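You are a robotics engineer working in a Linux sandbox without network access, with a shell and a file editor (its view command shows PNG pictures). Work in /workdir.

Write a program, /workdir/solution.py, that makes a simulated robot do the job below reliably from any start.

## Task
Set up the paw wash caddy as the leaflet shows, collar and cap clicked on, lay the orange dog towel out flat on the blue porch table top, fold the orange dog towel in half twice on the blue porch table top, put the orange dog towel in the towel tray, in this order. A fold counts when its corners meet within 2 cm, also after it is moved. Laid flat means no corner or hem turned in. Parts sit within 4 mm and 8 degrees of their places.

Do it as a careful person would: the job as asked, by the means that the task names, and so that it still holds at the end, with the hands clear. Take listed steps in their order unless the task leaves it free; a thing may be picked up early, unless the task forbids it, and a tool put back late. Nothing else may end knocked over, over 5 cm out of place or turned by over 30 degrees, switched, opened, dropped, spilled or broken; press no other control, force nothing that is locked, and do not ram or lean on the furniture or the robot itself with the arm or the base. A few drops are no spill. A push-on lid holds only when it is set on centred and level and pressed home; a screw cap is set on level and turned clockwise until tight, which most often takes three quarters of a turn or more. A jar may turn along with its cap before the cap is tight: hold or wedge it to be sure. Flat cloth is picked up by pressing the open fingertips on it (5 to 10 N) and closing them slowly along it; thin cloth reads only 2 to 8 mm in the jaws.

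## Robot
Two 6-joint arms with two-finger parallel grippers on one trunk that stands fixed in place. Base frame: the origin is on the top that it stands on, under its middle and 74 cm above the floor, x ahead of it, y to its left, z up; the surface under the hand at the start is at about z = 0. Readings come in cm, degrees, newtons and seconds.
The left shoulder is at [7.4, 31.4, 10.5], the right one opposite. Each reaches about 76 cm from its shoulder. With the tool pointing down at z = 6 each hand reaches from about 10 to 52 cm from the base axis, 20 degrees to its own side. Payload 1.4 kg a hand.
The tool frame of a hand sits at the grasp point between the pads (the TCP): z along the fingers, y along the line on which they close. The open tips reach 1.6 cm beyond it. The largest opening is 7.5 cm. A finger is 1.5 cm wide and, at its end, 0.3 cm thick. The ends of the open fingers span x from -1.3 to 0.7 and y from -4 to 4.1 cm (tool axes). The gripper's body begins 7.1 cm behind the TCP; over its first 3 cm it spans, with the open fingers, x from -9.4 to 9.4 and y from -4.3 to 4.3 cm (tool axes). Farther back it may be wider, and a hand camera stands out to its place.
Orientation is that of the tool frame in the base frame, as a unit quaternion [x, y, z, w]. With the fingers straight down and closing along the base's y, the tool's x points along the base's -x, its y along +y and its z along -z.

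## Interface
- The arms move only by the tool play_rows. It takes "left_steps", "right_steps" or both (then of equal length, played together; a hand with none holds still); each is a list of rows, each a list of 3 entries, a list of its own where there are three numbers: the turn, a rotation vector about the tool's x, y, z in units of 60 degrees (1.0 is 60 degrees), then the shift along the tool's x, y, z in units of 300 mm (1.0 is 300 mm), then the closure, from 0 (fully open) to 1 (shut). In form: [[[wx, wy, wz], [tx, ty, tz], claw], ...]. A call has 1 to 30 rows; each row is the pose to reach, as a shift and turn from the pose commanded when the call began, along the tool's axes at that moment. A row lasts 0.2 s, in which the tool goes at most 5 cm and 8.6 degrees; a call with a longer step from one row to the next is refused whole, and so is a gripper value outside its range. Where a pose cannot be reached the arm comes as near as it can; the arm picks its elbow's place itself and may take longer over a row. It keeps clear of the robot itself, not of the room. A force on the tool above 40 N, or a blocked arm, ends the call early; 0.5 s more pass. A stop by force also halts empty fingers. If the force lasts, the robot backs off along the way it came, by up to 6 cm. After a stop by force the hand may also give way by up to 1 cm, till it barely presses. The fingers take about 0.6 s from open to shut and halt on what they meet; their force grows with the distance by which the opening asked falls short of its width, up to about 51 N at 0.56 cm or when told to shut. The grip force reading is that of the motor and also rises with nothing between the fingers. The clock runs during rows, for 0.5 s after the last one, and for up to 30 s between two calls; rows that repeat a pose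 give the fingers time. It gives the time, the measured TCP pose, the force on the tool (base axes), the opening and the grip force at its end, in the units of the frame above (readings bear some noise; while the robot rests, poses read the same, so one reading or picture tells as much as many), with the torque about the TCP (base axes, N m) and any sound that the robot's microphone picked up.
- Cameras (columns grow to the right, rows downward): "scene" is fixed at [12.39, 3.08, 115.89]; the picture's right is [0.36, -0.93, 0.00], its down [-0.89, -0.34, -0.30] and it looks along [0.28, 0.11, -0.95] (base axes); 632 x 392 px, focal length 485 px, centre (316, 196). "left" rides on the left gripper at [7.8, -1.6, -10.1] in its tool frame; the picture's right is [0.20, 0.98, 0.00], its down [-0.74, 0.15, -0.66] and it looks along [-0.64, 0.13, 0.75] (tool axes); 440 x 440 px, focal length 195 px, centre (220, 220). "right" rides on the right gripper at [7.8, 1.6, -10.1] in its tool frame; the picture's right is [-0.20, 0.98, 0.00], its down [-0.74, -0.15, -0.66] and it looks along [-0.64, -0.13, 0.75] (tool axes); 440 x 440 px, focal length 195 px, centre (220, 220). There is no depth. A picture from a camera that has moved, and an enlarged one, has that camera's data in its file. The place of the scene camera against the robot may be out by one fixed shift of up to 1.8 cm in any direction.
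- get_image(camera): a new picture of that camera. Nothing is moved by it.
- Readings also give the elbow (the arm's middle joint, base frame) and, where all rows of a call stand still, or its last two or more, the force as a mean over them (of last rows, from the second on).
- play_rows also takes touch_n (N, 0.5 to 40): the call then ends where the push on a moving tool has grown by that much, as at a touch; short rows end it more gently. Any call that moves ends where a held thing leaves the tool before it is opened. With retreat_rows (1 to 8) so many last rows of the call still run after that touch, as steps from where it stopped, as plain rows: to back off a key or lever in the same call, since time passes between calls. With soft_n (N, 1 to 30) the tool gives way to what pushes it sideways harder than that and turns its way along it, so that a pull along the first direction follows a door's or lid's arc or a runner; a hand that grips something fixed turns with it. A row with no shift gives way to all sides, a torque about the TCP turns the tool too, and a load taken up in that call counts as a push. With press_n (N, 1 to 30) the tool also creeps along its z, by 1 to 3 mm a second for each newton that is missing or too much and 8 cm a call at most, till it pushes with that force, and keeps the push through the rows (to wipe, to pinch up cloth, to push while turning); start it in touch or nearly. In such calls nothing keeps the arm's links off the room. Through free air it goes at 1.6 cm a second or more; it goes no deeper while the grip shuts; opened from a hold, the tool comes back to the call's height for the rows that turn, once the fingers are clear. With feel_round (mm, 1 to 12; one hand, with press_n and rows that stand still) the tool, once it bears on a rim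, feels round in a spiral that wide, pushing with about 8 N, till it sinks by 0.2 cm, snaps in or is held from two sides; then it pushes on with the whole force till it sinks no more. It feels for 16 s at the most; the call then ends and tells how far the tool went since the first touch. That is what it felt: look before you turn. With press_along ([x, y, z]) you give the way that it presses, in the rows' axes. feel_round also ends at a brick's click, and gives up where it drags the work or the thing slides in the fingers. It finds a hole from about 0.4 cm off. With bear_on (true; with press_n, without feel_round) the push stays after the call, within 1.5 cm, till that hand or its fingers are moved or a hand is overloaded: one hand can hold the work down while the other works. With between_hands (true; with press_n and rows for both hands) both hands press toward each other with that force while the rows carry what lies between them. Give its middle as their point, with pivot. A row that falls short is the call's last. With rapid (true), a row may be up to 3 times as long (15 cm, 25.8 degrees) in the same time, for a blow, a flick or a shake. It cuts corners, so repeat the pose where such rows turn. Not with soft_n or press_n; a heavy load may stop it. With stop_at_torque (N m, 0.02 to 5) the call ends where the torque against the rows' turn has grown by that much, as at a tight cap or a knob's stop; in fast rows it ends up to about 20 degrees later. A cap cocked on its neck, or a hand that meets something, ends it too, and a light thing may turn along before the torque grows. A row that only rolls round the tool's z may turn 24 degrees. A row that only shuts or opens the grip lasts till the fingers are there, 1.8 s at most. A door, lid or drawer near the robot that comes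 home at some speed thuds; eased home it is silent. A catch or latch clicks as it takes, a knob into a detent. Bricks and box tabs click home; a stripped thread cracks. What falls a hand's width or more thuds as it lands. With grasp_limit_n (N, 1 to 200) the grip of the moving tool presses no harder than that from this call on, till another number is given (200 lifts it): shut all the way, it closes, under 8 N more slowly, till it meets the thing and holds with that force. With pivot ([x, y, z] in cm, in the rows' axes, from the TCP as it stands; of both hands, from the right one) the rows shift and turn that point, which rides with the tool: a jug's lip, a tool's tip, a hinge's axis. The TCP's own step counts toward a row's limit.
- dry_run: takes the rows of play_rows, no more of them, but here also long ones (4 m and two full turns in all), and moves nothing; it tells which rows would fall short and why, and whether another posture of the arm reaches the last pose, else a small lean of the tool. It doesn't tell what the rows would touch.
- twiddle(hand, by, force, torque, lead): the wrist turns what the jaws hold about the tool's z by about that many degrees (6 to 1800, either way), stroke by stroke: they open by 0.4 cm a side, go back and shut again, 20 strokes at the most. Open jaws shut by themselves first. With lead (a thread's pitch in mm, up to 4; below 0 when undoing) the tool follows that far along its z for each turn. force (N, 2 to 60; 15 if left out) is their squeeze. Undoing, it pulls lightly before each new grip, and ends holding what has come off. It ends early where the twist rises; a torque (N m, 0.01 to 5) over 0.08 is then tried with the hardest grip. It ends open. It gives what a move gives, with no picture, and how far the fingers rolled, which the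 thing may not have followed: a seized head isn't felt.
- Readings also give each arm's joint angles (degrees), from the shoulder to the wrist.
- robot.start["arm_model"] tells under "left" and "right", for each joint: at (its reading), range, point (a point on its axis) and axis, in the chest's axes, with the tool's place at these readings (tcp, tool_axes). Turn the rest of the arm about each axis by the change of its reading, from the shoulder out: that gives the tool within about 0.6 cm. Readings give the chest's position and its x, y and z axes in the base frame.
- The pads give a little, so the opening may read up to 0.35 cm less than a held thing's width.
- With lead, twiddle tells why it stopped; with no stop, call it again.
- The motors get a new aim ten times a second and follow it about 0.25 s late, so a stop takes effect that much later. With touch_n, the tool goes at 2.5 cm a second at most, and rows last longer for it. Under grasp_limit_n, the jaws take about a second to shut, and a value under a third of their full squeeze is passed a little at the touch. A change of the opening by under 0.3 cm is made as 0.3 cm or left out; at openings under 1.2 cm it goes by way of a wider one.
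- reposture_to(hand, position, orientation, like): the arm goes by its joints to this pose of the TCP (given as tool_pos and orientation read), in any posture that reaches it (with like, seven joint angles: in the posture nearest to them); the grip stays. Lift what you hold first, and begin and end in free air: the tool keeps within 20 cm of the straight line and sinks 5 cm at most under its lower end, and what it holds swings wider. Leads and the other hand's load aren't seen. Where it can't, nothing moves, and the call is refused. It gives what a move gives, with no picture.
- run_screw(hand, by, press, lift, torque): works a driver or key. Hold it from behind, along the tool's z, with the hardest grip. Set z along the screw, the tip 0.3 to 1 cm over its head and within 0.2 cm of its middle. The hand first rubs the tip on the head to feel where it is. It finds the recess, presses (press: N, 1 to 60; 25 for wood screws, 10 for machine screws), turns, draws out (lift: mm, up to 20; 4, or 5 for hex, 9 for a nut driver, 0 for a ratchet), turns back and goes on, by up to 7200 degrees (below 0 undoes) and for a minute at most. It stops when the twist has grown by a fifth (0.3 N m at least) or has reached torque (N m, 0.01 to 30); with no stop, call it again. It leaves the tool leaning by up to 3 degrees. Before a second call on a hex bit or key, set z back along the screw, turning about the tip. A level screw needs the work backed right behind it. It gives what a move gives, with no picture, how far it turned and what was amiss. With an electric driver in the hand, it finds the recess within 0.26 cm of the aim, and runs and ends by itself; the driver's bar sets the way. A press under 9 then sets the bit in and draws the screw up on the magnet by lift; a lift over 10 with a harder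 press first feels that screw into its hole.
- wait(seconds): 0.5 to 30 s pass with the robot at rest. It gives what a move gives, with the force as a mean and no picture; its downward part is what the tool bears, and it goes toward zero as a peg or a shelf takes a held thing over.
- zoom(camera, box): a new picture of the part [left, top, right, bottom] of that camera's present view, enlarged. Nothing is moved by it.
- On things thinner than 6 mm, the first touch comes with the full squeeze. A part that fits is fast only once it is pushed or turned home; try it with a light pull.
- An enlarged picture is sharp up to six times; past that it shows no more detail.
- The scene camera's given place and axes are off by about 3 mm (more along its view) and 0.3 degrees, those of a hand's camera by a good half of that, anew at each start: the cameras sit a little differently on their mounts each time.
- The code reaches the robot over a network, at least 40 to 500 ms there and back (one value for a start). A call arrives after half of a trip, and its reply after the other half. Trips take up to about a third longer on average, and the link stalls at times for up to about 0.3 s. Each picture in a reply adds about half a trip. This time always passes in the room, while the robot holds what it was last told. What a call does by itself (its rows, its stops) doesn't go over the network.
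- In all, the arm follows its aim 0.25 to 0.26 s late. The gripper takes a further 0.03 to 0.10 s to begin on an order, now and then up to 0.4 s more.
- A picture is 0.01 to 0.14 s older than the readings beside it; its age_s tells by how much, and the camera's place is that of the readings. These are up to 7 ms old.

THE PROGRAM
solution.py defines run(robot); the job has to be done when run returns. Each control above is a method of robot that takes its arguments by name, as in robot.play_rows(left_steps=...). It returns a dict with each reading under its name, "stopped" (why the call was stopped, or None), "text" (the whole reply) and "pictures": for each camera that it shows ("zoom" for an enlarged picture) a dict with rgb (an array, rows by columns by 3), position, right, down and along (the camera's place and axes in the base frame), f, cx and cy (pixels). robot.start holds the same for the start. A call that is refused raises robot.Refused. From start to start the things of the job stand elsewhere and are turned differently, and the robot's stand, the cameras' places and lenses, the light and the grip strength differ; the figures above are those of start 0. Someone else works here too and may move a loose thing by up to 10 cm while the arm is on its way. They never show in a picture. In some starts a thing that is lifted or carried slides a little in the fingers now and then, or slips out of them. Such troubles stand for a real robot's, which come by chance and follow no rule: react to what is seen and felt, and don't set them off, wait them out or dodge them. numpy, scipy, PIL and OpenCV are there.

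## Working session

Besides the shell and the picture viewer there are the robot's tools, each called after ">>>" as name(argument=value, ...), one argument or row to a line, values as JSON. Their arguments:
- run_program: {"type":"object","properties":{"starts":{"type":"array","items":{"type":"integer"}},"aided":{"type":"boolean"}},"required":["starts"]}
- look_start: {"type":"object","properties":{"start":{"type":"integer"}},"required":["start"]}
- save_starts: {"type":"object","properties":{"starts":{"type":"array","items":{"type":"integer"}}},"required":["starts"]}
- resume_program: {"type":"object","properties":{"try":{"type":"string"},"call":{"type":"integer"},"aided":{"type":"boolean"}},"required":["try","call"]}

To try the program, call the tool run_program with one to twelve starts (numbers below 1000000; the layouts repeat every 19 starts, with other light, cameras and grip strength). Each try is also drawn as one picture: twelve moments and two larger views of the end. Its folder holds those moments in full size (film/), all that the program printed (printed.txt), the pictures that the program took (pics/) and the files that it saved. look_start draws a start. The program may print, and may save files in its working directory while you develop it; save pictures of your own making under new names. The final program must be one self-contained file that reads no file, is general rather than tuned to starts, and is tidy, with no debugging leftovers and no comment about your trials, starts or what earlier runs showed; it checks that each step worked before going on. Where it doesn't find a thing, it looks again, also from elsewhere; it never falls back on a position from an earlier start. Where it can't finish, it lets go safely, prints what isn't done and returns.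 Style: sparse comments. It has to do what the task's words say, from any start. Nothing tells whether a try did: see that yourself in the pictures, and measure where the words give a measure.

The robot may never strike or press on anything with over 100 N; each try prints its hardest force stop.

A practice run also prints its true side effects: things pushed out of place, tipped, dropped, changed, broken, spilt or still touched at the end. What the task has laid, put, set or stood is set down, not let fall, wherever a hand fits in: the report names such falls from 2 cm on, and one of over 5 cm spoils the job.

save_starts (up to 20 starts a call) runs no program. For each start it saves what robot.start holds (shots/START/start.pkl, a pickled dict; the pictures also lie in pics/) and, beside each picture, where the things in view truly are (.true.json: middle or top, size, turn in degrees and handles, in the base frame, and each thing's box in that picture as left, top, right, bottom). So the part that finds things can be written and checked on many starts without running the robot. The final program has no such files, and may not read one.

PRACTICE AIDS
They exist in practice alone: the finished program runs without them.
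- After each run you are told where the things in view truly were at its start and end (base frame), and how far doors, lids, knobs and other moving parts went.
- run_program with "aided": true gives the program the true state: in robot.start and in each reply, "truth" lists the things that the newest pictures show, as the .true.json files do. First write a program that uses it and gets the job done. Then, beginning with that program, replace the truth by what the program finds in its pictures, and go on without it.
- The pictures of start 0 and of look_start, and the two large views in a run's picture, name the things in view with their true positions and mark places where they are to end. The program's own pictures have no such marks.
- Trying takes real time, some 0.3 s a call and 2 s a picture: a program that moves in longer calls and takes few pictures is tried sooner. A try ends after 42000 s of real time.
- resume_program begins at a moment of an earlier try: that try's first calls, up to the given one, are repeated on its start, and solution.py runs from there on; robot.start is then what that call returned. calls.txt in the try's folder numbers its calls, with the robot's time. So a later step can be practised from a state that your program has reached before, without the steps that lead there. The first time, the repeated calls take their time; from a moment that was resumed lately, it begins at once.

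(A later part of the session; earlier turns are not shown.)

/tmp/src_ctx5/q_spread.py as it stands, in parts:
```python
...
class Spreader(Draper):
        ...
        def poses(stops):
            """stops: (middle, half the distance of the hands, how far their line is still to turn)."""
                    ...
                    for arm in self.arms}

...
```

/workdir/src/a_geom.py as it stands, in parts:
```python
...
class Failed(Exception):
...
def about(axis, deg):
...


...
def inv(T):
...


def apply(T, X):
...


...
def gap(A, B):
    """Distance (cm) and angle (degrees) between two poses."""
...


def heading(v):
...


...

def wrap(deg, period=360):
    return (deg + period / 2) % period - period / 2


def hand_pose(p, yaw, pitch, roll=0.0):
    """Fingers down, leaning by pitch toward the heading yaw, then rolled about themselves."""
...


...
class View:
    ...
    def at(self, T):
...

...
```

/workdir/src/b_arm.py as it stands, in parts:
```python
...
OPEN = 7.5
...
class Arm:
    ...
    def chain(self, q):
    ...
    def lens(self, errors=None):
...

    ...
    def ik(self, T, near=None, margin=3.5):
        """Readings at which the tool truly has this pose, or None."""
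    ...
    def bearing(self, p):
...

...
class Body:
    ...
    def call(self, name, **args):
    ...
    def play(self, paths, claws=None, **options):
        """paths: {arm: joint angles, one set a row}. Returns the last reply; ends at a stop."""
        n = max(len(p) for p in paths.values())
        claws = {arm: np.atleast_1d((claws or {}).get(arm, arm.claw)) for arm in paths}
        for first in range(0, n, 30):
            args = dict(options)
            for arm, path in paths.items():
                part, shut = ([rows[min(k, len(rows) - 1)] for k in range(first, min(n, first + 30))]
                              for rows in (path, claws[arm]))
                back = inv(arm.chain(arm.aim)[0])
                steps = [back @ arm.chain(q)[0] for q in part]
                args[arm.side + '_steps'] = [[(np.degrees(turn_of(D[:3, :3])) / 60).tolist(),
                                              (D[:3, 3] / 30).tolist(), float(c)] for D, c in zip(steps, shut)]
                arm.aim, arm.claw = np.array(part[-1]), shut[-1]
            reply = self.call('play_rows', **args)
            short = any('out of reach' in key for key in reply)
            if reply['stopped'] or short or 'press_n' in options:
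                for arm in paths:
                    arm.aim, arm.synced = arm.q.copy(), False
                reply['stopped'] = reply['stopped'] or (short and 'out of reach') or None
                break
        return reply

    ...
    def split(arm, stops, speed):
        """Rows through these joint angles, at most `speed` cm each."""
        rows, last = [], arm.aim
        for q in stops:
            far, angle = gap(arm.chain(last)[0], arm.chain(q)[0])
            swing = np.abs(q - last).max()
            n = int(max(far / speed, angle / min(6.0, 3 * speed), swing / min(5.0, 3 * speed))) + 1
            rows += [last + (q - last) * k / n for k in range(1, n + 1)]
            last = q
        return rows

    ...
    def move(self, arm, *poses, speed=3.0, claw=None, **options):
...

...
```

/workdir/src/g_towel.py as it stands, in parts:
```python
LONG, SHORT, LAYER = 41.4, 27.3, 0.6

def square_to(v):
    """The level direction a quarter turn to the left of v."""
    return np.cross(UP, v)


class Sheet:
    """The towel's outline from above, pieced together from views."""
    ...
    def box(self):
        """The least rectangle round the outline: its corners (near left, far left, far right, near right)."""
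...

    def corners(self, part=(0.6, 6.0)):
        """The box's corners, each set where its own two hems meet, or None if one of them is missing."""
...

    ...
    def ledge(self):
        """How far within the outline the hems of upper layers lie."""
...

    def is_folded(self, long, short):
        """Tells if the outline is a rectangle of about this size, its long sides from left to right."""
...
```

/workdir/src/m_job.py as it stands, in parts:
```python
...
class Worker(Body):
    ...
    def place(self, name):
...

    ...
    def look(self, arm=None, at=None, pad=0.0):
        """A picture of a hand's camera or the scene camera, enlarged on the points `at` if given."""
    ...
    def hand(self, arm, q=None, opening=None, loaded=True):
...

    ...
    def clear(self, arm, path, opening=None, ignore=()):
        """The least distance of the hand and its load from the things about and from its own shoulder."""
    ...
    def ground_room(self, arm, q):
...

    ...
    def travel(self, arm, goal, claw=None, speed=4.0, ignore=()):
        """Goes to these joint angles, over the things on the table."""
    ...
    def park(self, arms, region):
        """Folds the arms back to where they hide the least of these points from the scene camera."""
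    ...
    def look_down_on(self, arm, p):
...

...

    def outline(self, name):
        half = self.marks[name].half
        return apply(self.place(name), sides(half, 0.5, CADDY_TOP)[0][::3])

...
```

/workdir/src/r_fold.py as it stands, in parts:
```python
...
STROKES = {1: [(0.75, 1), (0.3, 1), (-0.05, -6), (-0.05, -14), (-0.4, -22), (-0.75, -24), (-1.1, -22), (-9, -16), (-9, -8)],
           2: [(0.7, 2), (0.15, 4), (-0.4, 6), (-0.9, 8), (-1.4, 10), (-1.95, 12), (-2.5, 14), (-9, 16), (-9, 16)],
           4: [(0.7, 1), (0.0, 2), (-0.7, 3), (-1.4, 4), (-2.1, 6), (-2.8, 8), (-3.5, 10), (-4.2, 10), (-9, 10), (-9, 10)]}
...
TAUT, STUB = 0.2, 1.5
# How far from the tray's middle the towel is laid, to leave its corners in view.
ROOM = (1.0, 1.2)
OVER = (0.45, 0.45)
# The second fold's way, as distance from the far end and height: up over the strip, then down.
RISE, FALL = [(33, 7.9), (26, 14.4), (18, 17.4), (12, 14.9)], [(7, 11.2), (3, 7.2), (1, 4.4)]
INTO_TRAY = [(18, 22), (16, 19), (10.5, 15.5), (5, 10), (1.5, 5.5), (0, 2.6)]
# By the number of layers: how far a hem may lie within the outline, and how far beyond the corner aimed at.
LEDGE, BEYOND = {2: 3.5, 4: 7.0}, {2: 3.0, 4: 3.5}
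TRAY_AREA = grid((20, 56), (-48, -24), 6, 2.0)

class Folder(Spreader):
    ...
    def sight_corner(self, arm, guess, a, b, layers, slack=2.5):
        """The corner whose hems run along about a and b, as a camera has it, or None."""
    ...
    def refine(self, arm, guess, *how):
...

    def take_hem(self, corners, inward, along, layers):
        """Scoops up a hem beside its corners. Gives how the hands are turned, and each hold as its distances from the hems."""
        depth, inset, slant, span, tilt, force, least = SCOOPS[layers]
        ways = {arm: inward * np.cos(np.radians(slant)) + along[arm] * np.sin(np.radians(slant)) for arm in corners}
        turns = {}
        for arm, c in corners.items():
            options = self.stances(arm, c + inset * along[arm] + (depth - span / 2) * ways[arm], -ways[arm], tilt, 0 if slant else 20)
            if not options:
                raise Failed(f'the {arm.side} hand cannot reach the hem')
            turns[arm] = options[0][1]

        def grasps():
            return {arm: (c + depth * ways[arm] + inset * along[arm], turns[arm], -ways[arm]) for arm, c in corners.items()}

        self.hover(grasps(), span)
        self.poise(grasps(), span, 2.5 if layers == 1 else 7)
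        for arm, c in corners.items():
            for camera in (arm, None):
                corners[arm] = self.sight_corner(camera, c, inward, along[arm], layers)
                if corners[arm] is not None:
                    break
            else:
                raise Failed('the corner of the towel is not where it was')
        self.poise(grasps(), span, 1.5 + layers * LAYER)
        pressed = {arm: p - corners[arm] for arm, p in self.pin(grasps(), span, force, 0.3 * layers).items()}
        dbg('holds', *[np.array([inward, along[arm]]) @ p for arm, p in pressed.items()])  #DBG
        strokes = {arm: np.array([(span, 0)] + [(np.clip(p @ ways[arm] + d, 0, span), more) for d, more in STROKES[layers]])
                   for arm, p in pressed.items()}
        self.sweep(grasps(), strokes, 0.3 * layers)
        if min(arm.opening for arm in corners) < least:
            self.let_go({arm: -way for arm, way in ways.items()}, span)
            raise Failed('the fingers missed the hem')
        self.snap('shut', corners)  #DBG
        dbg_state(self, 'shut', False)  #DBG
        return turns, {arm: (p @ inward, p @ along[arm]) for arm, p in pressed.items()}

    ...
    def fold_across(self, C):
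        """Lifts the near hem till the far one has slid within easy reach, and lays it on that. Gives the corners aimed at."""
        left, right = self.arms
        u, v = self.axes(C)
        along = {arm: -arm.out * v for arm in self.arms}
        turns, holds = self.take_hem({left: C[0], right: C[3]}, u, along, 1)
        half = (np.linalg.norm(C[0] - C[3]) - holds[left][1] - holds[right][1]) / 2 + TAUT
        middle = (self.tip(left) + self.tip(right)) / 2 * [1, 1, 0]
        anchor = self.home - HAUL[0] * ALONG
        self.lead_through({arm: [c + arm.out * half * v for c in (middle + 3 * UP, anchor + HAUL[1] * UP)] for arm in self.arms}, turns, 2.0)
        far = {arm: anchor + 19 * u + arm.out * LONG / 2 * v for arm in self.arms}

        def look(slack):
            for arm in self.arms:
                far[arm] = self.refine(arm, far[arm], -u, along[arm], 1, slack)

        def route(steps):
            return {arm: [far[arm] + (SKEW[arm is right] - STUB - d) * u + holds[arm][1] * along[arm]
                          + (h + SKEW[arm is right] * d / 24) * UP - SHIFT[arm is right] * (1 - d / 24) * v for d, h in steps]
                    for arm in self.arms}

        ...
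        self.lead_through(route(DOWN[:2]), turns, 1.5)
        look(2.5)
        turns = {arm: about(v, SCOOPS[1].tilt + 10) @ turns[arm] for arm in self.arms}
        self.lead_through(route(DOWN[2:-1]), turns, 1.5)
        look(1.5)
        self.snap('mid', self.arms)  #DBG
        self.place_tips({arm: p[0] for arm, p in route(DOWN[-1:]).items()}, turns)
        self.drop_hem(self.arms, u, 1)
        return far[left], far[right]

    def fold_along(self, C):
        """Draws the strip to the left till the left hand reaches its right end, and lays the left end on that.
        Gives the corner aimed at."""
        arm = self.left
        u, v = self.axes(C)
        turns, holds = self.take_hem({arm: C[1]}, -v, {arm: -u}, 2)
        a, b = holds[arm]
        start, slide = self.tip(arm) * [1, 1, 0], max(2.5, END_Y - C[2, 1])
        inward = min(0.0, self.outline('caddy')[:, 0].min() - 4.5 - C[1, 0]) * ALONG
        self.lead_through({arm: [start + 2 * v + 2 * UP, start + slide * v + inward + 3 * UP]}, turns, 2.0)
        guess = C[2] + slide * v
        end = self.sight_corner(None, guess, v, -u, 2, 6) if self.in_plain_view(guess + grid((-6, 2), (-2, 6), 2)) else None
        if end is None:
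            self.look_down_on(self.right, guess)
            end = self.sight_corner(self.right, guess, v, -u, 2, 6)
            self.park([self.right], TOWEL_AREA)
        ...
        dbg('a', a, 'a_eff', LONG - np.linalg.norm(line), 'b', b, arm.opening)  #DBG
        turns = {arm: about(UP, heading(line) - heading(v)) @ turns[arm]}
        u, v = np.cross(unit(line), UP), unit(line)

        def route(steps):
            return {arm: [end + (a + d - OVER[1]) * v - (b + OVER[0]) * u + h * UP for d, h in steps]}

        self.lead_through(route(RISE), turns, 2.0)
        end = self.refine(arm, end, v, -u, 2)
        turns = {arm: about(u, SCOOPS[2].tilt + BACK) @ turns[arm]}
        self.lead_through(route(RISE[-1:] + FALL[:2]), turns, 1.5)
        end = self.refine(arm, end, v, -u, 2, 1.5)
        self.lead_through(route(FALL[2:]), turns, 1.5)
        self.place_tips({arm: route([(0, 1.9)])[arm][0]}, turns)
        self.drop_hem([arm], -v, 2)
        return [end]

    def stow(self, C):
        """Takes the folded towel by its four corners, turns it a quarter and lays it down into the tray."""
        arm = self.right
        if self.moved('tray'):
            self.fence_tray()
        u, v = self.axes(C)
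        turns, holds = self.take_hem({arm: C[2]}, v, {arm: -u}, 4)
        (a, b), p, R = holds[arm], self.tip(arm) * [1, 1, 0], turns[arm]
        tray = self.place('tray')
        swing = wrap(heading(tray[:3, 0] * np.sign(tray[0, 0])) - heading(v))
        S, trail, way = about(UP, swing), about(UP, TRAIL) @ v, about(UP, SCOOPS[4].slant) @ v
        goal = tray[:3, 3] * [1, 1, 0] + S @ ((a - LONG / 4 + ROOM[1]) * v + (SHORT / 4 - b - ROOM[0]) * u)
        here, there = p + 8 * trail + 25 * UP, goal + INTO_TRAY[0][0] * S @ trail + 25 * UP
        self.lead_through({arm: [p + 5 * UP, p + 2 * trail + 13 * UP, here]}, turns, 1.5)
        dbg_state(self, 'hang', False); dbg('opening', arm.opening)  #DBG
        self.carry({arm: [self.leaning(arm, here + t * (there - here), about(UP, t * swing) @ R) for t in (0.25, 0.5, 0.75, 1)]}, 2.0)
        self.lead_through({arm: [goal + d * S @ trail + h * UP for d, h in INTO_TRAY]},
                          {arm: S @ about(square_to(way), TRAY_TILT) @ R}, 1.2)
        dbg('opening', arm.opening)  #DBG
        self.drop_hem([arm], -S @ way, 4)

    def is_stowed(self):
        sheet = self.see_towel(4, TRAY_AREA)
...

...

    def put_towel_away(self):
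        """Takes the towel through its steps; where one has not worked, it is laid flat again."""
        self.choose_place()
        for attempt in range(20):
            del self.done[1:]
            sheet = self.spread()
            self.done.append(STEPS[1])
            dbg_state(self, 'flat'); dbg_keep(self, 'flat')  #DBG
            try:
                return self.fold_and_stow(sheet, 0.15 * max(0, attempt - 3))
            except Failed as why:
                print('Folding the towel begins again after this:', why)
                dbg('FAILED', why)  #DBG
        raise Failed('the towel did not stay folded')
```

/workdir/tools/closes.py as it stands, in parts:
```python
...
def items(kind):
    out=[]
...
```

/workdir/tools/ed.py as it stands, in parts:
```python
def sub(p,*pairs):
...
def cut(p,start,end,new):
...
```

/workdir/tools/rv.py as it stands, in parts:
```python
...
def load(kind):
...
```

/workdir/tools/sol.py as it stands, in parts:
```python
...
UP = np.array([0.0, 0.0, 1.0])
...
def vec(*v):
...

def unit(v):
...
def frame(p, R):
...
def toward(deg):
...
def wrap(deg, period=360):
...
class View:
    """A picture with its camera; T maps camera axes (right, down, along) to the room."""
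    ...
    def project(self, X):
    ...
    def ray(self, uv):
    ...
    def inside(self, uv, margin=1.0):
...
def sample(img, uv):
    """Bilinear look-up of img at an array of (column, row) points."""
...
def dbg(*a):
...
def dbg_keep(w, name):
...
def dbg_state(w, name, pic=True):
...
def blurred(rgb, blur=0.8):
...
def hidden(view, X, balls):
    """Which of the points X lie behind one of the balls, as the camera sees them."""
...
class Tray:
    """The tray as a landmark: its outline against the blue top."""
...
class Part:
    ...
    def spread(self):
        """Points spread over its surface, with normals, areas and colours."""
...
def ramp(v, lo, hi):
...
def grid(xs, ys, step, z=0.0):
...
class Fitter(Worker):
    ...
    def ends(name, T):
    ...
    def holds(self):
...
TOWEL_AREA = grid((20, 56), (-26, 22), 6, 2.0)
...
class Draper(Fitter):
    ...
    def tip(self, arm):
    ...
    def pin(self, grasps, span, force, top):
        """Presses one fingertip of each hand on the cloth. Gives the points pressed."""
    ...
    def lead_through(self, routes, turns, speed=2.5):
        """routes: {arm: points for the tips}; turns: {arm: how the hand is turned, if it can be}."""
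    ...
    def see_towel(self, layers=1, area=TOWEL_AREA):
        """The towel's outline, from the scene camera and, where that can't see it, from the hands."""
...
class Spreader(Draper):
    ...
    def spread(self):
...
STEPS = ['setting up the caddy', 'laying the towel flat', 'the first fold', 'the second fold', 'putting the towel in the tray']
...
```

```bash
cd /workdir && cp -r src /workdir/lab/src_ctx18 && cat > src/h_stack.py <<'E'
PER_CM, HEM = 25, 0.45
ANGLES = np.arange(48) * np.pi / 24


def facing(view, c):
    """The 8 cm round the point c, as a level camera that looks straight at it would show them."""
    z = unit(c - view.eye)
    x = unit(np.cross(z, UP))
    n = 8 * PER_CM
    new = View(None, frame(view.eye, np.c_[x, np.cross(z, x), z]), PER_CM * np.linalg.norm(c - view.eye), (n / 2, n / 2))
    uv = view.project(view.eye + new.ray(np.dstack(np.meshgrid(range(n), range(n)))))
    new.rgb, new.valid = sample(blurred(view.rgb, 0.25 * view.f / new.f), uv), view.inside(uv, 2)
    return new


def cloth_edges(view):
    """For each of the angles, a map of the thin edges on the cloth that run that way."""
    L = np.log(view.rgb + 10)
    red, rest = L[..., 0], L[..., 1:].mean(2)
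    bands = np.dstack([red, 0.5 * rest, 0.7 * (red - rest)])
    gx, gy = (ndimage.gaussian_filter(bands, (0.8, 0.8, 0), order=order) for order in ((0, 1, 0), (1, 0, 0)))
    doubled = ((gx + 1j * gy) ** 2).sum(2)
    size, angle = np.sqrt(np.abs(doubled)) + 1e-6, np.angle(doubled) / 2
    uv, n = np.dstack(np.meshgrid(*[range(len(size))] * 2)), np.dstack([np.cos(angle), np.sin(angle)])
    beside = (sample(size, uv + 2.2 * n) + sample(size, uv - 2.2 * n)) / 2
    crest = size >= np.maximum(sample(size, uv + n), sample(size, uv - n))
    cloth = cv2.dilate(np.float32(ramp(blurred(red - L[..., 1], 1.5), 0.25, 0.45)), np.ones((5, 5)))
    edge = ramp(size - beside, 0.005, 0.024) * ramp(beside / size, 0.7, 0.55) * crest * cloth * view.valid
    return 2 * [cv2.dilate(np.float32(edge * np.exp(-(4 * wrap(angle + np.pi / 2 - a, np.pi)) ** 2)), np.ones((3, 3)))
                for a in ANGLES[:24]]


def slid(img, d):
    return cv2.warpAffine(img, np.float32([[1, 0, -d[0]], [0, 1, -d[1]]]), img.shape[::-1])


def along_ray(img, angle, near, far):
    """The mean of a map over a piece of the ray that leaves each pixel at this angle."""
    r = int(far + 2)
    y, x = np.mgrid[-r:r + 1, -r:r + 1]
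    t, off = x * np.cos(angle) + y * np.sin(angle), y * np.cos(angle) - x * np.sin(angle)
    kernel = ramp(t, near - 0.5, near + 0.5) * ramp(t, far + 0.5, far - 0.5) * ramp(np.abs(off), 1, 0)
    return cv2.filter2D(img, -1, np.float32(kernel / kernel.sum()))


def corner_map(view, c, inward):
    """How much each pixel looks like a corner of the cloth: two hems that end at a short upright edge."""
    edges = cloth_edges(view)
    rays = np.array([along_ray(e, a, 0.07 * PER_CM, 0.5 * PER_CM) for e, a in zip(edges, ANGLES)])
    rays = rays - 1.5 * np.roll(rays, 24, 0)
    up = view.project(c + HEM / 2 * UP) - view.project(c)
    half = np.linalg.norm(up)
    hems = []
    for side in (45, -45):
        ways = np.array([toward(inward + side + a) + b * UP for a in range(-20, 21, 5) for b in np.linspace(-0.6, 0.6, 11)])
        d = view.project(c + 0.5 * ways) - view.project(c)
        lower = 2 * ramp(unit(c - view.eye) @ toward(inward - side), 0.1, 0.35) * (half > 2.2)
        hems.append(np.max([(slid(rays[k], up) + lower * slid(rays[k], -up)) / (1 + lower)
                            for k in set(np.rint(np.arctan2(d[:, 1], d[:, 0]) / ANGLES[1]).astype(int))], 0, initial=0))
    post = np.minimum(*hems) * (half <= 2.2)
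    plumb = round(np.arctan2(-up[1], -up[0]) / ANGLES[1])
    for k in range(plumb - 3, plumb + 4) if half > 2.2 else ():
        short, step = along_ray(edges[k], ANGLES[k], -half / 2, half / 2), 1.8 * half * vec(np.cos(ANGLES[k]), np.sin(ANGLES[k]))
        post = np.maximum(post, along_ray(edges[k], ANGLES[k], 1.2 - half, half - 1.2) - 0.85 * (slid(short, step) + slid(short, -step)))
    score = (((hems[0] + 0.02) ** 0.4 + (hems[1] + 0.02) ** 0.4 + 3 * (post + 0.03) ** 0.4) / 5) ** 2.5
    return np.float32(np.maximum(score - 0.39, 0))


def best_corners(views, maps, shifts, c, step, slack, count):
    """The points near c that most views take for corners, within slack pixels, and their scores."""
    X = c + np.stack(np.meshgrid(*[np.arange(-3, 3.1, step)] * 2, np.arange(-1.8, 2.2, step)), -1).reshape(-1, 3)
    uv = np.array([view.project(X) + shift for view, shift in zip(views, shifts)])
    votes = np.array([sample(blurred(widened(m ** 1.5, slack), max(1, slack / 2)), at) for m, at in zip(maps, uv)])
    likely = votes.mean(0) >= 0.04 * votes.mean(0).max()
    X, uv, votes = X[likely], uv[:, likely], votes[:, likely]
    found, scores = [], []
    for _ in range(count):
        k = votes.mean(0).argmax()
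        found.append(X[k])
        scores.append(votes[:, k].mean() ** (1 / 1.5))
        votes = votes * ramp(np.linalg.norm(uv - uv[:, k, None], axis=2), slack + 2, slack + 6) * (np.linalg.norm(X - X[k], axis=1) > 0.42)
    return np.array(found), np.array(scores)


def widened(img, radius):
    return cv2.dilate(img, cv2.getStructuringElement(cv2.MORPH_ELLIPSE, (2 * round(radius) + 1,) * 2))


def find_corners(views, c, inward, count):
    """Those of the cloth's `count` corners near c that show clearly; the cloth lies toward the heading `inward`."""
    views = [facing(view, c) for view in views]
    maps = [corner_map(view, c, inward) for view in views]
    shifts, tries = np.zeros((len(views), 2)), grid((-36, 36), (-36, 36), 1)[:, :2]
    prior = (1 + (tries ** 2).sum(1) / 36) ** -0.2
    for slack in (8, 5, 3, 2):
        found, scores = best_corners(views, maps, shifts, c, 0.2 if slack > 3 else 0.12, slack, count)
        shifts = [tries[np.argmax(prior * (scores @ sample(blurred(widened(m, slack / 2), 1.5), view.project(found)[:, None] + tries)))]
                  for view, m in zip(views, maps)]
    found, scores = best_corners(views, maps, shifts, c, 0.1, 2, count)
    dbg('STACK', found.round(2).tolist(), scores, 'breadth', round(breadth(found), 2), 'views', len(views), 'shift', np.abs(shifts).max())  #DBG
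    return found[scores > 0.18]


def breadth(points):
    """The greatest level distance between two of these points."""
    return np.linalg.norm(points[:, None, :2] - points[:, :2], axis=2).max(initial=0)
E
cat tools/build.py; python3 tools/build.py lib; cat > /tmp/t1.py <<'E'
import sys; sys.path.insert(0,'/workdir/tools')
from rv import *
import time
for k in ('tray','half_left'):
  for d in load(k):
    t=time.time(); F=find_corners(d['V'],d['c'],d['inward'],len(d['K'])); print(k,d['name'],'%.2f %.2f'%(d['max'],breadth(F)),len(F),'%.1fs'%(time.time()-t))
E
cd /tmp && python3 t1.py
```

```text
import sys,glob,os
os.chdir('/workdir')
final='final' in sys.argv
extra=[a for a in sys.argv[1:] if a.endswith('.py')]
files=sorted(glob.glob('src/[a-z]_*.py'))
if not final: files.insert(1,'src/dbg.py')
out=[]
for f in files+extra:
    t=open(f).read().strip('\n')
    if final: t='\n'.join(l for l in t.split('\n') if '#DBG' not in l)
    out.append(t)
src='\n\n\n'.join(out)+'\n'
compile(src,'solution.py','exec')
open('solution.py' if 'lib' not in sys.argv else 'tools/sol.py','w').write(src.replace("open('log.txt', 'w')","sys.stdout").replace('import pickle, os','import sys, pickle, os') if 'lib' in sys.argv else src)
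print(len(src.split('\n')),'lines')
import ast,collections
_c=collections.Counter()
for _n in ast.parse(open('/workdir/solution.py').read()).body:
    if isinstance(_n,ast.Assign): _c.update(x.id for x in ast.walk(_n.targets[0]) if isinstance(x,ast.Name))
    elif hasattr(_n,'name'): _c[_n.name]+=1
if [k for k,v in _c.items() if v>1 and k!='run']: print('!!! DUPLICATE NAMES',[k for k,v in _c.items() if v>1])
2889 lines
[0 t=0 r=3] STACK [[32.13, -39.22, 1.4], [31.73, -38.52, 2.5], [31.93, -38.52, 1.9], [33.63, -40.22, 2.2]] [0.47 0.45 0.39 0.28] breadth 2.55 views 10 shift 6.0
tray 134/0742 2.55 2.55 4 1.8s
[0 t=0 r=4] STACK [[31.73, -41.13, 1.6], [32.13, -38.33, 2.7], [31.53, -39.83, 2.0], [32.63, -41.13, 1.0]] [0.45 0.41 0.36 0.17] breadth 2.84 views 9 shift 5.0
tray 142/0644 2.83 2.83 3 1.5s
[0 t=0 r=6] STACK [[32.32, -41.09, 2.3], [32.32, -39.29, 3.4], [34.32, -41.89, 2.0], [33.72, -40.69, 0.8]] [0.5  0.47 0.28 0.15] breadth 3.28 views 9 shift 7.0
tray 142/0879 3.34 3.28 3 1.5s
[0 t=0 r=7] STACK [[31.05, -39.05, 2.5], [32.75, -40.05, 2.9], [31.75, -40.05, 1.4], [31.95, -39.25, 1.8]] [0.49 0.47 0.47 0.27] breadth 1.97 views 10 shift 5.0
tray 144/0751 1.97 1.97 4 1.6s
[0 t=0 r=9] STACK [[32.59, -42.15, 1.9], [33.49, -40.65, 3.4], [32.09, -41.55, 2.2], [33.49, -40.85, 2.8]] [0.48 0.46 0.41 0.12] breadth 1.75 views 10 shift 10.0
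tray 145/0499 1.89 1.75 3 1.5s
[0 t=0 r=10] STACK [[33.12, -40.94, 3.3], [32.12, -39.74, 2.8], [33.02, -40.34, 1.2], [32.62, -40.84, 2.0]] [0.36 0.33 0.32 0.25] breadth 1.56 views 10 shift 8.0
tray 145/0739 1.63 1.56 4 1.6s
[0 t=0 r=12] STACK [[34.29, -38.6, 2.9], [34.89, -40.9, 1.0], [34.09, -39.6, 2.1], [34.69, -40.4, 1.5]] [0.53 0.42 0.42 0.34] breadth 2.38 views 10 shift 4.0
tray 147/0584 2.47 2.38 4 1.6s
[0 t=0 r=13] STACK [[32.02, -39.45, 1.3], [33.42, -40.15, 2.1], [32.02, -38.85, 0.9], [32.12, -39.65, 1.8]] [0.4  0.38 0.25 0.08] breadth 1.91 views 10 shift 10.0
tray 148/0580 2.43 1.91 3 1.6s
[0 t=0 r=15] STACK [[33.83, -39.84, 2.7], [32.53, -39.64, 1.5], [33.53, -40.84, 0.9], [34.53, -40.74, 0.7]] [0.51 0.42 0.3  0.18] breadth 2.28 views 10 shift 7.0
tray 148/0783 2.24 2.28 4 1.6s
[0 t=0 r=17] STACK [[32.9, -40.11, 2.0], [34.5, -40.51, 2.5], [33.0, -39.81, 1.3], [34.0, -39.81, 0.6]] [0.5  0.5  0.32 0.21] breadth 1.66 views 10 shift 7.0
tray 148/0962 1.68 1.66 4 1.5s
[0 t=0 r=18] STACK [[32.36, -39.46, 2.6], [32.66, -41.46, 1.3], [31.96, -39.46, 1.8], [32.46, -41.46, 0.8]] [0.46 0.45 0.41 0.4 ] breadth 2.12 views 9 shift 6.0
tray 149/0620 2.12 2.12 4 1.4s
[0 t=0 r=19] STACK [[32.91, -39.56, 3.1], [31.91, -41.76, 1.3], [31.51, -40.26, 1.9], [32.81, -41.86, 1.0]] [0.44 0.43 0.35 0.2 ] breadth 2.42 views 9 shift 4.0
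tray 149/0814 2.37 2.42 4 1.4s
[0 t=0 r=21] STACK [[31.13, -40.24, 2.0], [30.93, -39.34, 2.3], [32.23, -41.14, 0.9], [33.33, -41.14, 2.2]] [0.46 0.46 0.42 0.34] breadth 3.0 views 9 shift 4.0
tray 149/1052 3.06 3.00 4 1.4s
[0 t=0 r=22] STACK [[32.57, -41.66, 1.7], [32.87, -42.46, 0.9], [32.17, -41.46, 3.5], [33.27, -39.36, 3.5]] [0.44 0.43 0.16 0.15] breadth 3.13 views 9 shift 8.0
tray 150/0857 5.39 0.85 2 1.4s
[0 t=0 r=24] STACK [[30.52, -39.37, 0.9], [33.42, -39.77, 2.7], [31.82, -40.37, 1.6], [31.82, -40.47, 2.1]] [0.53 0.41 0.27 0.15] breadth 2.93 views 10 shift 8.0
tray 151/0531 4.59 2.93 3 1.6s
[0 t=0 r=25] STACK [[30.75, -40.07, 1.3], [31.45, -41.07, 0.7], [31.05, -39.67, 1.8], [32.25, -41.17, 3.0]] [0.42 0.41 0.4  0.37] breadth 1.92 views 9 shift 9.0
tray 151/0766 1.98 1.92 4 1.4s
[0 t=0 r=27] STACK [[32.11, -39.13, 0.9], [32.41, -38.93, 1.4], [33.11, -40.13, 2.0], [33.41, -41.23, 2.3]] [0.46 0.41 0.4  0.33] breadth 2.51 views 9 shift 7.0
tray 152/0769 2.64 2.51 4 1.8s
[0 t=0 r=28] STACK [[31.19, -39.04, 2.1], [30.99, -39.64, 1.5], [33.39, -40.24, 3.3], [32.29, -39.74, 0.8]] [0.48 0.43 0.37 0.24] breadth 2.51 views 10 shift 6.0
tray 153/0588 2.51 2.51 4 1.7s
[0 t=0 r=30] STACK [[33.38, -40.71, 2.4], [33.08, -40.51, 1.9], [32.58, -40.41, 0.7], [32.78, -40.51, 1.2]] [0.46 0.38 0.36 0.34] breadth 0.85 views 10 shift 5.0
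tray 153/0782 0.81 0.85 4 1.9s
[0 t=0 r=31] STACK [[36.7, 20.03, 0.7], [36.5, 18.73, 1.0]] [0.54 0.37] breadth 1.32 views 6 shift 4.0
half_left 134/0639 1.40 1.32 2 0.9s
[0 t=0 r=32] STACK [[33.71, 22.23, 0.5], [34.41, 21.53, 1.3]] [0.54 0.29] breadth 0.99 views 6 shift 3.0
half_left 143/0757 1.13 0.99 2 1.0s
[0 t=0 r=33] STACK [[36.08, 16.35, 1.3], [35.98, 18.25, 0.3]] [0.47 0.41] breadth 1.9 views 6 shift 3.0
half_left 145/0398 1.90 1.90 2 0.9s
[0 t=0 r=34] STACK [[37.85, 19.11, 0.7], [37.95, 18.01, 1.5]] [0.52 0.43] breadth 1.1 views 4 shift 4.0
half_left 147/0482 1.20 1.10 2 0.8s
[0 t=0 r=35] STACK [[35.96, 21.97, 0.6], [37.56, 20.17, 1.4]] [0.5  0.43] breadth 2.41 views 5 shift 5.0
half_left 147/0928 2.48 2.41 2 1.0s
[0 t=0 r=36] STACK [[37.48, 20.35, 0.2], [37.68, 18.85, 1.5]] [0.46 0.38] breadth 1.51 views 5 shift 5.0
half_left 148/0682 1.40 1.51 2 0.8s
[0 t=0 r=37] STACK [[34.92, 20.52, 0.5], [36.32, 19.52, 2.1]] [0.52 0.28] breadth 1.72 views 5 shift 36.0
half_left 150/0503 1.64 1.72 2 0.9s
[0 t=0 r=38] STACK [[39.14, 17.59, 0.4], [37.34, 19.19, 0.4]] [0.51 0.5 ] breadth 2.41 views 5 shift 18.0
half_left 151/0431 2.48 2.41 2 0.9s
[0 t=0 r=39] STACK [[37.14, 16.3, 1.5], [37.34, 18.0, 0.6]] [0.52 0.47] breadth 1.71 views 5 shift 6.0
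half_left 151/0666 1.70 1.71 2 0.9s
[0 t=0 r=39] STACK [[39.74, 19.5, 0.3], [41.64, 17.5, 0.2]] [0.54 0.46] breadth 2.76 views 3 shift 2.0
half_left 152/0429 2.55 2.76 2 0.7s
[0 t=0 r=40] STACK [[36.86, 20.02, 0.5], [37.06, 19.02, 1.0]] [0.56 0.42] breadth 1.02 views 5 shift 4.0
half_left 153/0485 1.12 1.02 2 0.9s
```

```bash
cd /workdir && grep -B6 -A3 "steps farther" runs/143*/log.txt | cut -c1-230; grep -B5 -A2 "cannot reach" runs/143*/log.txt | cut -c1-200
```

```text
runs/143_start143/log.txt-[507 t=941 r=2547] travel right [  1.83 -53.65  22.  ] height None room 9.6 2.0
runs/143_start143/log.txt-[509 t=949 r=2553] towel [[52.5, -16.0, 0.4], [49.6, 10.4, 0.3], [30.6, 17.6, 0.6], [37.0, -9.4, 0.3]] open 0.69 top 2.2
runs/143_start143/log.txt-[509 t=949 r=2555] pair 3.1 [30.1  18.25  0.  ] [52.6 11.5  0. ] 23.490689645048768 None
runs/143_start143/log.txt-[509 t=949 r=2557] pair 3.0 [23.95 16.9   0.  ] [52.6 11.5  0. ] 29.154459350157797 outward
runs/143_start143/log.txt-[509 t=949 r=2557] travel left [26.97 15.72 10.6 ] height None room 3.4 2.0
runs/143_start143/log.txt-[510 t=958 r=2563] travel right [49.42  8.49 10.59] height None room 3.5 2.0
runs/143_start143/log.txt:[510 t=958 r=2563] FAILED play_rows was refused: row 24 steps farther than a row can; nothing moved
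runs/143_start143/log.txt-[510 t=958 r=2563] travel left [10.4  46.41 22.  ] height None room 3.6 2.0
runs/143_start143/log.txt-[511 t=962 r=2567] travel right [  1.83 -53.65  22.  ] height None room 4.2 2.0
runs/143_start143/log.txt:[511 t=962 r=2568] FAILED play_rows was refused: row 1 steps farther than a row can; nothing moved
runs/143_start143/log.txt-[511 t=962 r=2568] travel left [10.4  46.41 22.  ] height None room 9.9 2.0
runs/143_start143/log.txt-[512 t=963 r=2568] travel right [  1.83 -53.65  22.  ] height None room 10.8 2.0
runs/143_start143/log.txt-[515 t=964 r=2571] travel right [22.56 -8.31 16.64] height None room 9.5 2.0
runs/143_start142/log.txt-[888 t=1534 r=4957] travel right [ 35.61 -41.    10.6 ] height None room 6.4 2.0
runs/143_start142/log.txt-[892 t=1561 r=4994] pressed [-0.15  0.24  0.79 17.5 ]
runs/143_start142/log.txt-[892 t=1561 r=4994] share 1
runs/143_start142/log.txt-[893 t=1564 r=5017] shut [ 2.3   0.1   0.9   1.07 50.7 ]
runs/143_start142/log.txt-[894 t=1565 r=5028] grip 1.05
runs/143_start142/log.txt:[895 t=1568 r=5047] FAILED the right hand cannot reach [ 34. -35.  26.]
runs/143_start142/log.txt-[895 t=1568 r=5047] travel left [30.02 30.01 22.  ] height None room 10.8 2.0
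runs/143_start142/log.txt-[899 t=1578 r=5100] travel left [30.02 30.01 22.  ] height None room 10.8 2.0
--
runs/143_start148/log.txt-[85 t=134 r=179] gripped [-0.    0.09  0.03] [-0.19 -0.53] 0.73 -0.8 [-0.04  0.26  0.02]
runs/143_start148/log.txt-[87 t=136 r=183] held liner [ 0.76 -0.01 -0.57] [-1.12  0.1 ] [0.62 0.64 0.73] true [ 0.97  0.4  -0.38]
runs/143_start148/log.txt-[87 t=136 r=184] travel left [54.54 33.67 19.43] height None room 1.3 1.1
runs/143_start148/log.txt-[89 t=141 r=194] held liner [-0.05 -0.02 -0.09] [-2.56  0.2 ] [0.7  0.83 0.8 ] true [ 0.55  0.   -0.73]
runs/143_start148/log.txt-[90 t=141 r=196] seat [ 0.23 -0.27 -0.11] 0.59
runs/143_start148/log.txt:[90 t=141 r=196] FAILED liner the left hand cannot reach [55. 33. 19.]
runs/143_start148/log.txt-[92 t=145 r=201] travel left [12.21 53.17 22.  ] height None room 0.0 -0.8
runs/143_start148/log.txt-[94 t=149 r=208] moved? caddy None 0.92
--
runs/143_start149/log.txt-[257 t=309 r=575] gripped [ 0.03 -0.03 -0.02] [-0.35 -0.03] 0.84 -0.5 [ 0.41 -0.    0.03]
runs/143_start149/log.txt-[259 t=310 r=578] held balm [0.02 0.02 0.  ] [-0.34 -0.05] [0.83 0.84 0.7 ] true [0.54 0.01 0.07]
runs/143_start149/log.txt-[259 t=310 r=579] travel left [47.09 24.15  9.8 ] height None room 1.5 1.3
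runs/143_start149/log.txt-[261 t=313 r=585] held balm [-0.02  0.01 -1.52] [-2.46 -0.24] [0.42 0.51 0.75] true [ 0.48 -0.08  0.18]
runs/143_start149/log.txt-[262 t=313 r=586] seat [ 0.59 -0.06  0.04] 1.0
runs/143_start149/log.txt:[262 t=313 r=586] FAILED balm the left hand cannot reach [48. 24. 11.]
runs/143_start149/log.txt-[264 t=317 r=592] travel left [10.4  46.42 22.  ] height None room 2.3 1.2
runs/143_start149/log.txt-[266 t=321 r=597] moved? caddy None 0.94
--
runs/143_start152/log.txt-[205 t=287 r=472] seat [ 0.07 -0.19  0.11] 0.9
runs/143_start152/log.txt-[205 t=287 r=472] hover [ 0.08 -0.11  0.98] [10.99  0.51]
runs/143_start152/log.txt-[207 t=291 r=479] held brush [ 1.05  0.   -2.11] [-12.66  -0.07] [0.55 0.57 0.65] true [ 0.52  0.07 -0.26]
runs/143_start152/log.txt-[208 t=291 r=481] seat [ 0.11 -0.17  0.07] 0.84
runs/143_start152/log.txt-[208 t=291 r=481] hover [ 0.4  -0.12 -0.52] [-1.87 -0.13]
runs/143_start152/log.txt:[208 t=291 r=481] FAILED brush the left hand cannot reach [47. 32. 12.]
runs/143_start152/log.txt-[210 t=295 r=488] travel left [10.41 46.41 22.  ] height None room 0.7 -0.3
runs/143_start152/log.txt-[212 t=298 r=494] moved? caddy None 0.99
```

```bash
cd /workdir && cat tools/ed.py && cat > /tmp/e.py <<'E'
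import sys; sys.path.insert(0,'/workdir/tools')
from ed import *
sub('b_arm.py',
("""            args = dict(options)
""","""            args, ends = dict(options), {}
"""),
("""                arm.aim, arm.claw = np.array(part[-1]), shut[-1]
            reply = self.call('play_rows', **args)
""","""                ends[arm] = np.array(part[-1]), shut[-1]
            reply = self.call('play_rows', **args)
            for arm in paths:
                arm.aim, arm.claw = ends[arm]
"""),
("""            far, angle = gap(arm.chain(last)[0], arm.chain(q)[0])
            swing = np.abs(q - last).max()
            n = int(max(far / speed, angle / min(6.0, 3 * speed), swing / min(5.0, 3 * speed))) + 1
""","""            poses = [arm.chain(x)[0] for x in np.linspace(last, q, 7)]
            far, angle = 6 * np.max([gap(*pair) for pair in zip(poses, poses[1:])], 0)
            swing = np.abs(q - last).max()
            n = int(max(far / speed, angle / min(6.0, 3 * speed), swing / min(5.0, 3 * speed))) + 1
"""))
sub('m_job.py',
("""    def outline(self, name):
""","""    def close_view(self, arm, c, yaw, slope, far, ignore=()):
        \"\"\"Joint angles that have the camera look at c along the heading yaw, at this slope and from this far, or None.\"\"\"
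        eye = c - far * about(square_to(toward(yaw)), slope) @ toward(yaw)
        for _, a, b in sorted((abs(a) + 2 * abs(b), a, b) for a in range(-50, 51, 10) for b in range(-24, 9, 8)):
            R = hand_pose(eye, yaw + a, 86 - slope + b)[:3, :3]
            T = frame(eye - R @ arm.lens()[:3, 3], R)
            view = self.cameras[arm.side].at(T @ arm.lens())
            q = arm.ik(T, margin=5) if view.inside(view.project(c), 50) else None
            if (q is not None and self.clear(arm, [q], OPEN, ignore) > 1.5 and self.ground_room(arm, q) > 4.5
                    and not hidden(view, c + grid((-2, 2), (-2, 2), 2), self.hand(arm, q, OPEN)).any()):
                return q
        return None

    def outline(self, name):
"""))
sub('g_towel.py',('''def square_to(v):
    """The level direction a quarter turn to the left of v."""
    return np.cross(UP, v)


''',''))
sub('a_geom.py',('''def wrap(''','''def square_to(v):
    """The level direction a quarter turn to the left of v."""
    return np.cross(UP, v)


def wrap('''))
sub('r_fold.py',
("OVER = (0.45, 0.45)","OVER = (0.35, -0.2)"),
("""# By the number of layers: how far a hem may lie within the outline, and how far beyond the corner aimed at.
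LEDGE, BEYOND = {2: 3.5, 4: 7.0}, {2: 3.0, 4: 3.5}
""","""# How near the corners have to meet, and the error of measuring that. By the number of layers, how far a hem may lie within the outline.
MEET, DOUBT, LEDGE = 2.0, 0.14, {2: 3.5, 4: 7.0}
# Views of a stack of corners: heading against its diagonal, slope and distance.
ALL_ROUND = [(0, 55, 16)] + [(a, 33, 14) for a in np.linspace(-90, 90, 9)]
"""),
('''Gives how the hands are turned, and each hold as its distances from the hems."""''',
 '''Gives how the hands are turned, the points held and the corners as seen."""'''),
("""        turns = {}
        for arm, c in corners.items():
            options""","""        turns, corners = {}, dict(corners)
        for arm, c in corners.items():
            options"""),
("""                corners[arm] = self.sight_corner(camera, c, inward, along[arm], layers)
                if corners[arm] is not None:
                    break
""","""                seen = self.sight_corner(camera, c, inward, along[arm], layers)
                if seen is not None:
                    corners[arm] = seen if layers < 4 else (seen + c) / 2
                    break
"""),
("""        pressed = {arm: p - corners[arm] for arm, p in self.pin(grasps(), span, force, 0.3 * layers).items()}
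        dbg('holds', *[np.array([inward, along[arm]]) @ p for arm, p in pressed.items()])  #DBG
        strokes = {arm: np.array([(span, 0)] + [(np.clip(p @ ways[arm] + d, 0, span), more) for d, more in STROKES[layers]])
                   for arm, p in pressed.items()}
""","""        held = self.pin(grasps(), span, force, 0.3 * layers)
        dbg('holds', *[np.array([inward, along[arm]]) @ (p - corners[arm]) for arm, p in held.items()]); dbg('held at', *held.values())  #DBG
        strokes = {arm: np.array([(span, 0)] + [(np.clip((p - corners[arm]) @ ways[arm] + d, 0, span), more) for d, more in STROKES[layers]])
                   for arm, p in held.items()}
"""),
("return turns, {arm: (p @ inward, p @ along[arm]) for arm, p in pressed.items()}","return turns, held, corners"),
(""" and lays it on that. Gives the corners aimed at.""",""" and lays it on that."""),
("""        turns, holds = self.take_hem({left: C[0], right: C[3]}, u, along, 1)
        half = (np.linalg.norm(C[0] - C[3]) - holds[left][1] - holds[right][1]) / 2 + TAUT
""","""        turns, held, near = self.take_hem({left: C[0], right: C[3]}, u, along, 1)
        insets = {arm: (held[arm] - near[arm]) @ along[arm] for arm in self.arms}
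        half = (np.linalg.norm(C[0] - C[3]) - sum(insets.values())) / 2 + TAUT
"""),
("holds[arm][1] * along[arm]","insets[arm] * along[arm]"),
("""        return far[left], far[right]
""",""),
('''and lays the left end on that.
        Gives the corner aimed at."""''','''and lays the left end on that."""'''),
("""        turns, holds = self.take_hem({arm: C[1]}, -v, {arm: -u}, 2)
        a, b = holds[arm]
""","""        turns, held, _ = self.take_hem({arm: C[1] + 0.7 * v}, -v, {arm: -u}, 2)
        a, b = (C[1] - held[arm]) @ v, (C[1] - held[arm]) @ u
"""),
("""        end = self.refine(arm, end, v, -u, 2)
""","""        end = (end + self.refine(arm, end, v, -u, 2)) / 2
"""),
("""        self.lead_through(route(RISE[-1:] + FALL[:2]), turns, 1.5)
        end = self.refine(arm, end, v, -u, 2, 1.5)
        self.lead_through(route(FALL[2:]), turns, 1.5)
""","""        self.lead_through(route(RISE[-1:] + FALL[:2]), turns, 1.5)
        dbg('third', self.refine(arm, end, v, -u, 2, 1.5), end)  #DBG
        self.lead_through(route(FALL[2:]), turns, 1.5)
"""),
("""        return [end]
""",""),
("""        turns, holds = self.take_hem({arm: C[2]}, v, {arm: -u}, 4)
        (a, b), p, R = holds[arm], self.tip(arm) * [1, 1, 0], turns[arm]
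""","""        turns, held, _ = self.take_hem({arm: C[2] - 0.2 * v}, v, {arm: -u}, 4)
        p, R = self.tip(arm) * [1, 1, 0], turns[arm]
"""),
("S @ ((a - LONG / 4 + ROOM[1]) * v + (SHORT / 4 - b - ROOM[0]) * u)","S @ (held[arm] - C[2] + (ROOM[1] - LONG / 4) * v + (SHORT / 4 - ROOM[0]) * u)"),
("ROOM = (1.0, 1.2)","ROOM = (1.0, 1.4)"),
)
cut('r_fold.py',"    def is_stowed(self):","    def put_towel_away(self):",'''    def sight_stack(self, arm, C, k, layers, floor=0.0):
        """The cloth's own corners that lie by corner k of its outline C, as far as they show from all round."""
        c, inward = C[k] + (floor + 0.1 + layers * LAYER / 2) * UP, heading(unit(C[k - 1] - C[k]) + unit(C[k - 3] - C[k]))
        views = []
        for yaw, slope, far in [(arm.bearing(c) - inward, 85, 20)] + ALL_ROUND:
            q = self.close_view(arm, c, inward + yaw, slope, far, ['towel'])
            if q is not None:
                self.travel(arm, q, 0, ignore=['towel'] if views else [])
                views.append(self.look(arm, c, 6))
        self.look_down_on(arm, c)
        dbg_round(self, arm, views, c, inward, 'tray' if floor else 'quarter' if layers == 4 else 'half_' + arm.side)  #DBG
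        if len(views) < 2:
            raise Failed('the corners of the towel lie out of sight')
        return find_corners(views, c, inward, layers)

    def check_fold(self, layers, leeway):
        """Makes sure that the corners meet. Gives the outline's corners, the open ones set amid the cloth's own."""
        sheet = self.see_towel(layers)
        dbg_state(self, {2: 'half', 4: 'quarter'}[layers]); dbg_keep(self, {2: 'half', 4: 'quarter'}[layers])  #DBG
        if not sheet.is_folded(LONG * 2 / layers, SHORT / 2) or sheet.ledge() > LEDGE[layers]:
            raise Failed('the fold is not straight')
        outline, C = sheet.corners(), sheet.corners()
        for arm, k, least in {2: [(self.left, 1, 2), (self.right, 2, 1)], 4: [(self.right, 2, 3)]}[layers]:
            stack = self.sight_stack(arm, outline, k, layers)
            if len(stack) < max(1, least - 2 * leeway) or breadth(stack) > MEET + leeway:
                raise Failed('the corners of the fold do not meet')
            C[k] = stack.mean(0) * [1, 1, 0]
            if layers == 2:
                self.park([arm], TOWEL_AREA)
        return C

    def check_tray(self, leeway):
        """Makes sure that the towel lies in the tray with its corners together. Tells if that is beyond doubt."""
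        sheet, tray = self.see_towel(4, TRAY_AREA), self.place('tray')
        inside = (np.abs(apply(inv(tray), sheet.rim)[:, :2]) < Tray.half).all(1)
        dbg('stowed?', inside.mean(), sheet.area, sheet.box()[:, :2].round(1).tolist()); dbg_state(self, 'tray'); dbg_keep(self, 'tray')  #DBG
        if inside.mean() < 0.9 or sheet.area > 1.3 * LONG * SHORT / 4:
            raise Failed('the towel does not lie folded in the tray')
        C = sheet.box() if sheet.corners() is None else sheet.corners()
        stack = self.sight_stack(self.right, C, np.argmin(C @ tray[:3, :2].sum(1) * np.sign(tray[0, 0])), 4, 0.4)
        self.park([self.right], TRAY_AREA)
        if len(stack) < 4 - 2 * leeway or breadth(stack) > MEET - DOUBT + leeway:
            raise Failed('the corners do not meet in the tray')
        return len(stack) == 4 and breadth(stack) < MEET

    def step(self, move, layers, leeway):
        """Checks a fold and makes the next move; again if that went wrong and the fold is still whole."""
        for attempt in range(4):
            C = self.check_fold(layers, leeway)
            self.done = STEPS[:2 + layers // 2]
            try:
                return move(C)
            except Failed as why:
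                print('Folding the towel goes on after this:', why)
                dbg('FAILED', why)  #DBG
        raise Failed('the folded towel could not be taken')

''')
cut('r_fold.py',"        for attempt in range(20):","        raise Failed('the towel did not stay",'''        for attempt in range(20):
            leeway = np.interp(attempt, [8, 14, 19], [0, 0.1, 1])
            self.done = STEPS[:1]
            sheet = self.spread()
            self.done = STEPS[:2]
            dbg_state(self, 'flat'); dbg_keep(self, 'flat')  #DBG
            try:
                self.fold_across(sheet.corners())
                self.step(self.fold_along, 2, leeway)
                self.step(self.stow, 4, leeway)
                self.done = STEPS if self.check_tray(leeway) else STEPS[:-1]
                return
            except Failed as why:
                print('Folding the towel begins again after this:', why)
                dbg('FAILED', why)  #DBG
''')
E
python3 /tmp/e.py && sed -n '/def put_towel_away/,$p' src/r_fold.py
```

```text
def sub(p,*pairs):
    if isinstance(pairs[0],str): pairs=[pairs]
    p='/workdir/src/'+p
    s=open(p).read()
    for a,b in pairs:
        assert s.count(a)==1,(p,a,s.count(a))
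        s=s.replace(a,b)
    open(p,'w').write(s)
def cut(p,start,end,new):
    p='/workdir/src/'+p
    s=open(p).read()
    assert s.count(start)==1,(start,s.count(start))
    a=s.index(start); b=s.index(end,a) if end else len(s)
    open(p,'w').write(s[:a]+new+s[b:])
    def put_towel_away(self):
        """Takes the towel through its steps; where one has not worked, it is laid flat again."""
        self.choose_place()
        for attempt in range(20):
            leeway = np.interp(attempt, [8, 14, 19], [0, 0.1, 1])
            self.done = STEPS[:1]
            sheet = self.spread()
            self.done = STEPS[:2]
            dbg_state(self, 'flat'); dbg_keep(self, 'flat')  #DBG
            try:
                self.fold_across(sheet.corners())
                self.step(self.fold_along, 2, leeway)
                self.step(self.stow, 4, leeway)
                self.done = STEPS if self.check_tray(leeway) else STEPS[:-1]
                return
            except Failed as why:
                print('Folding the towel begins again after this:', why)
                dbg('FAILED', why)  #DBG
        raise Failed('the towel did not stay folded')
```

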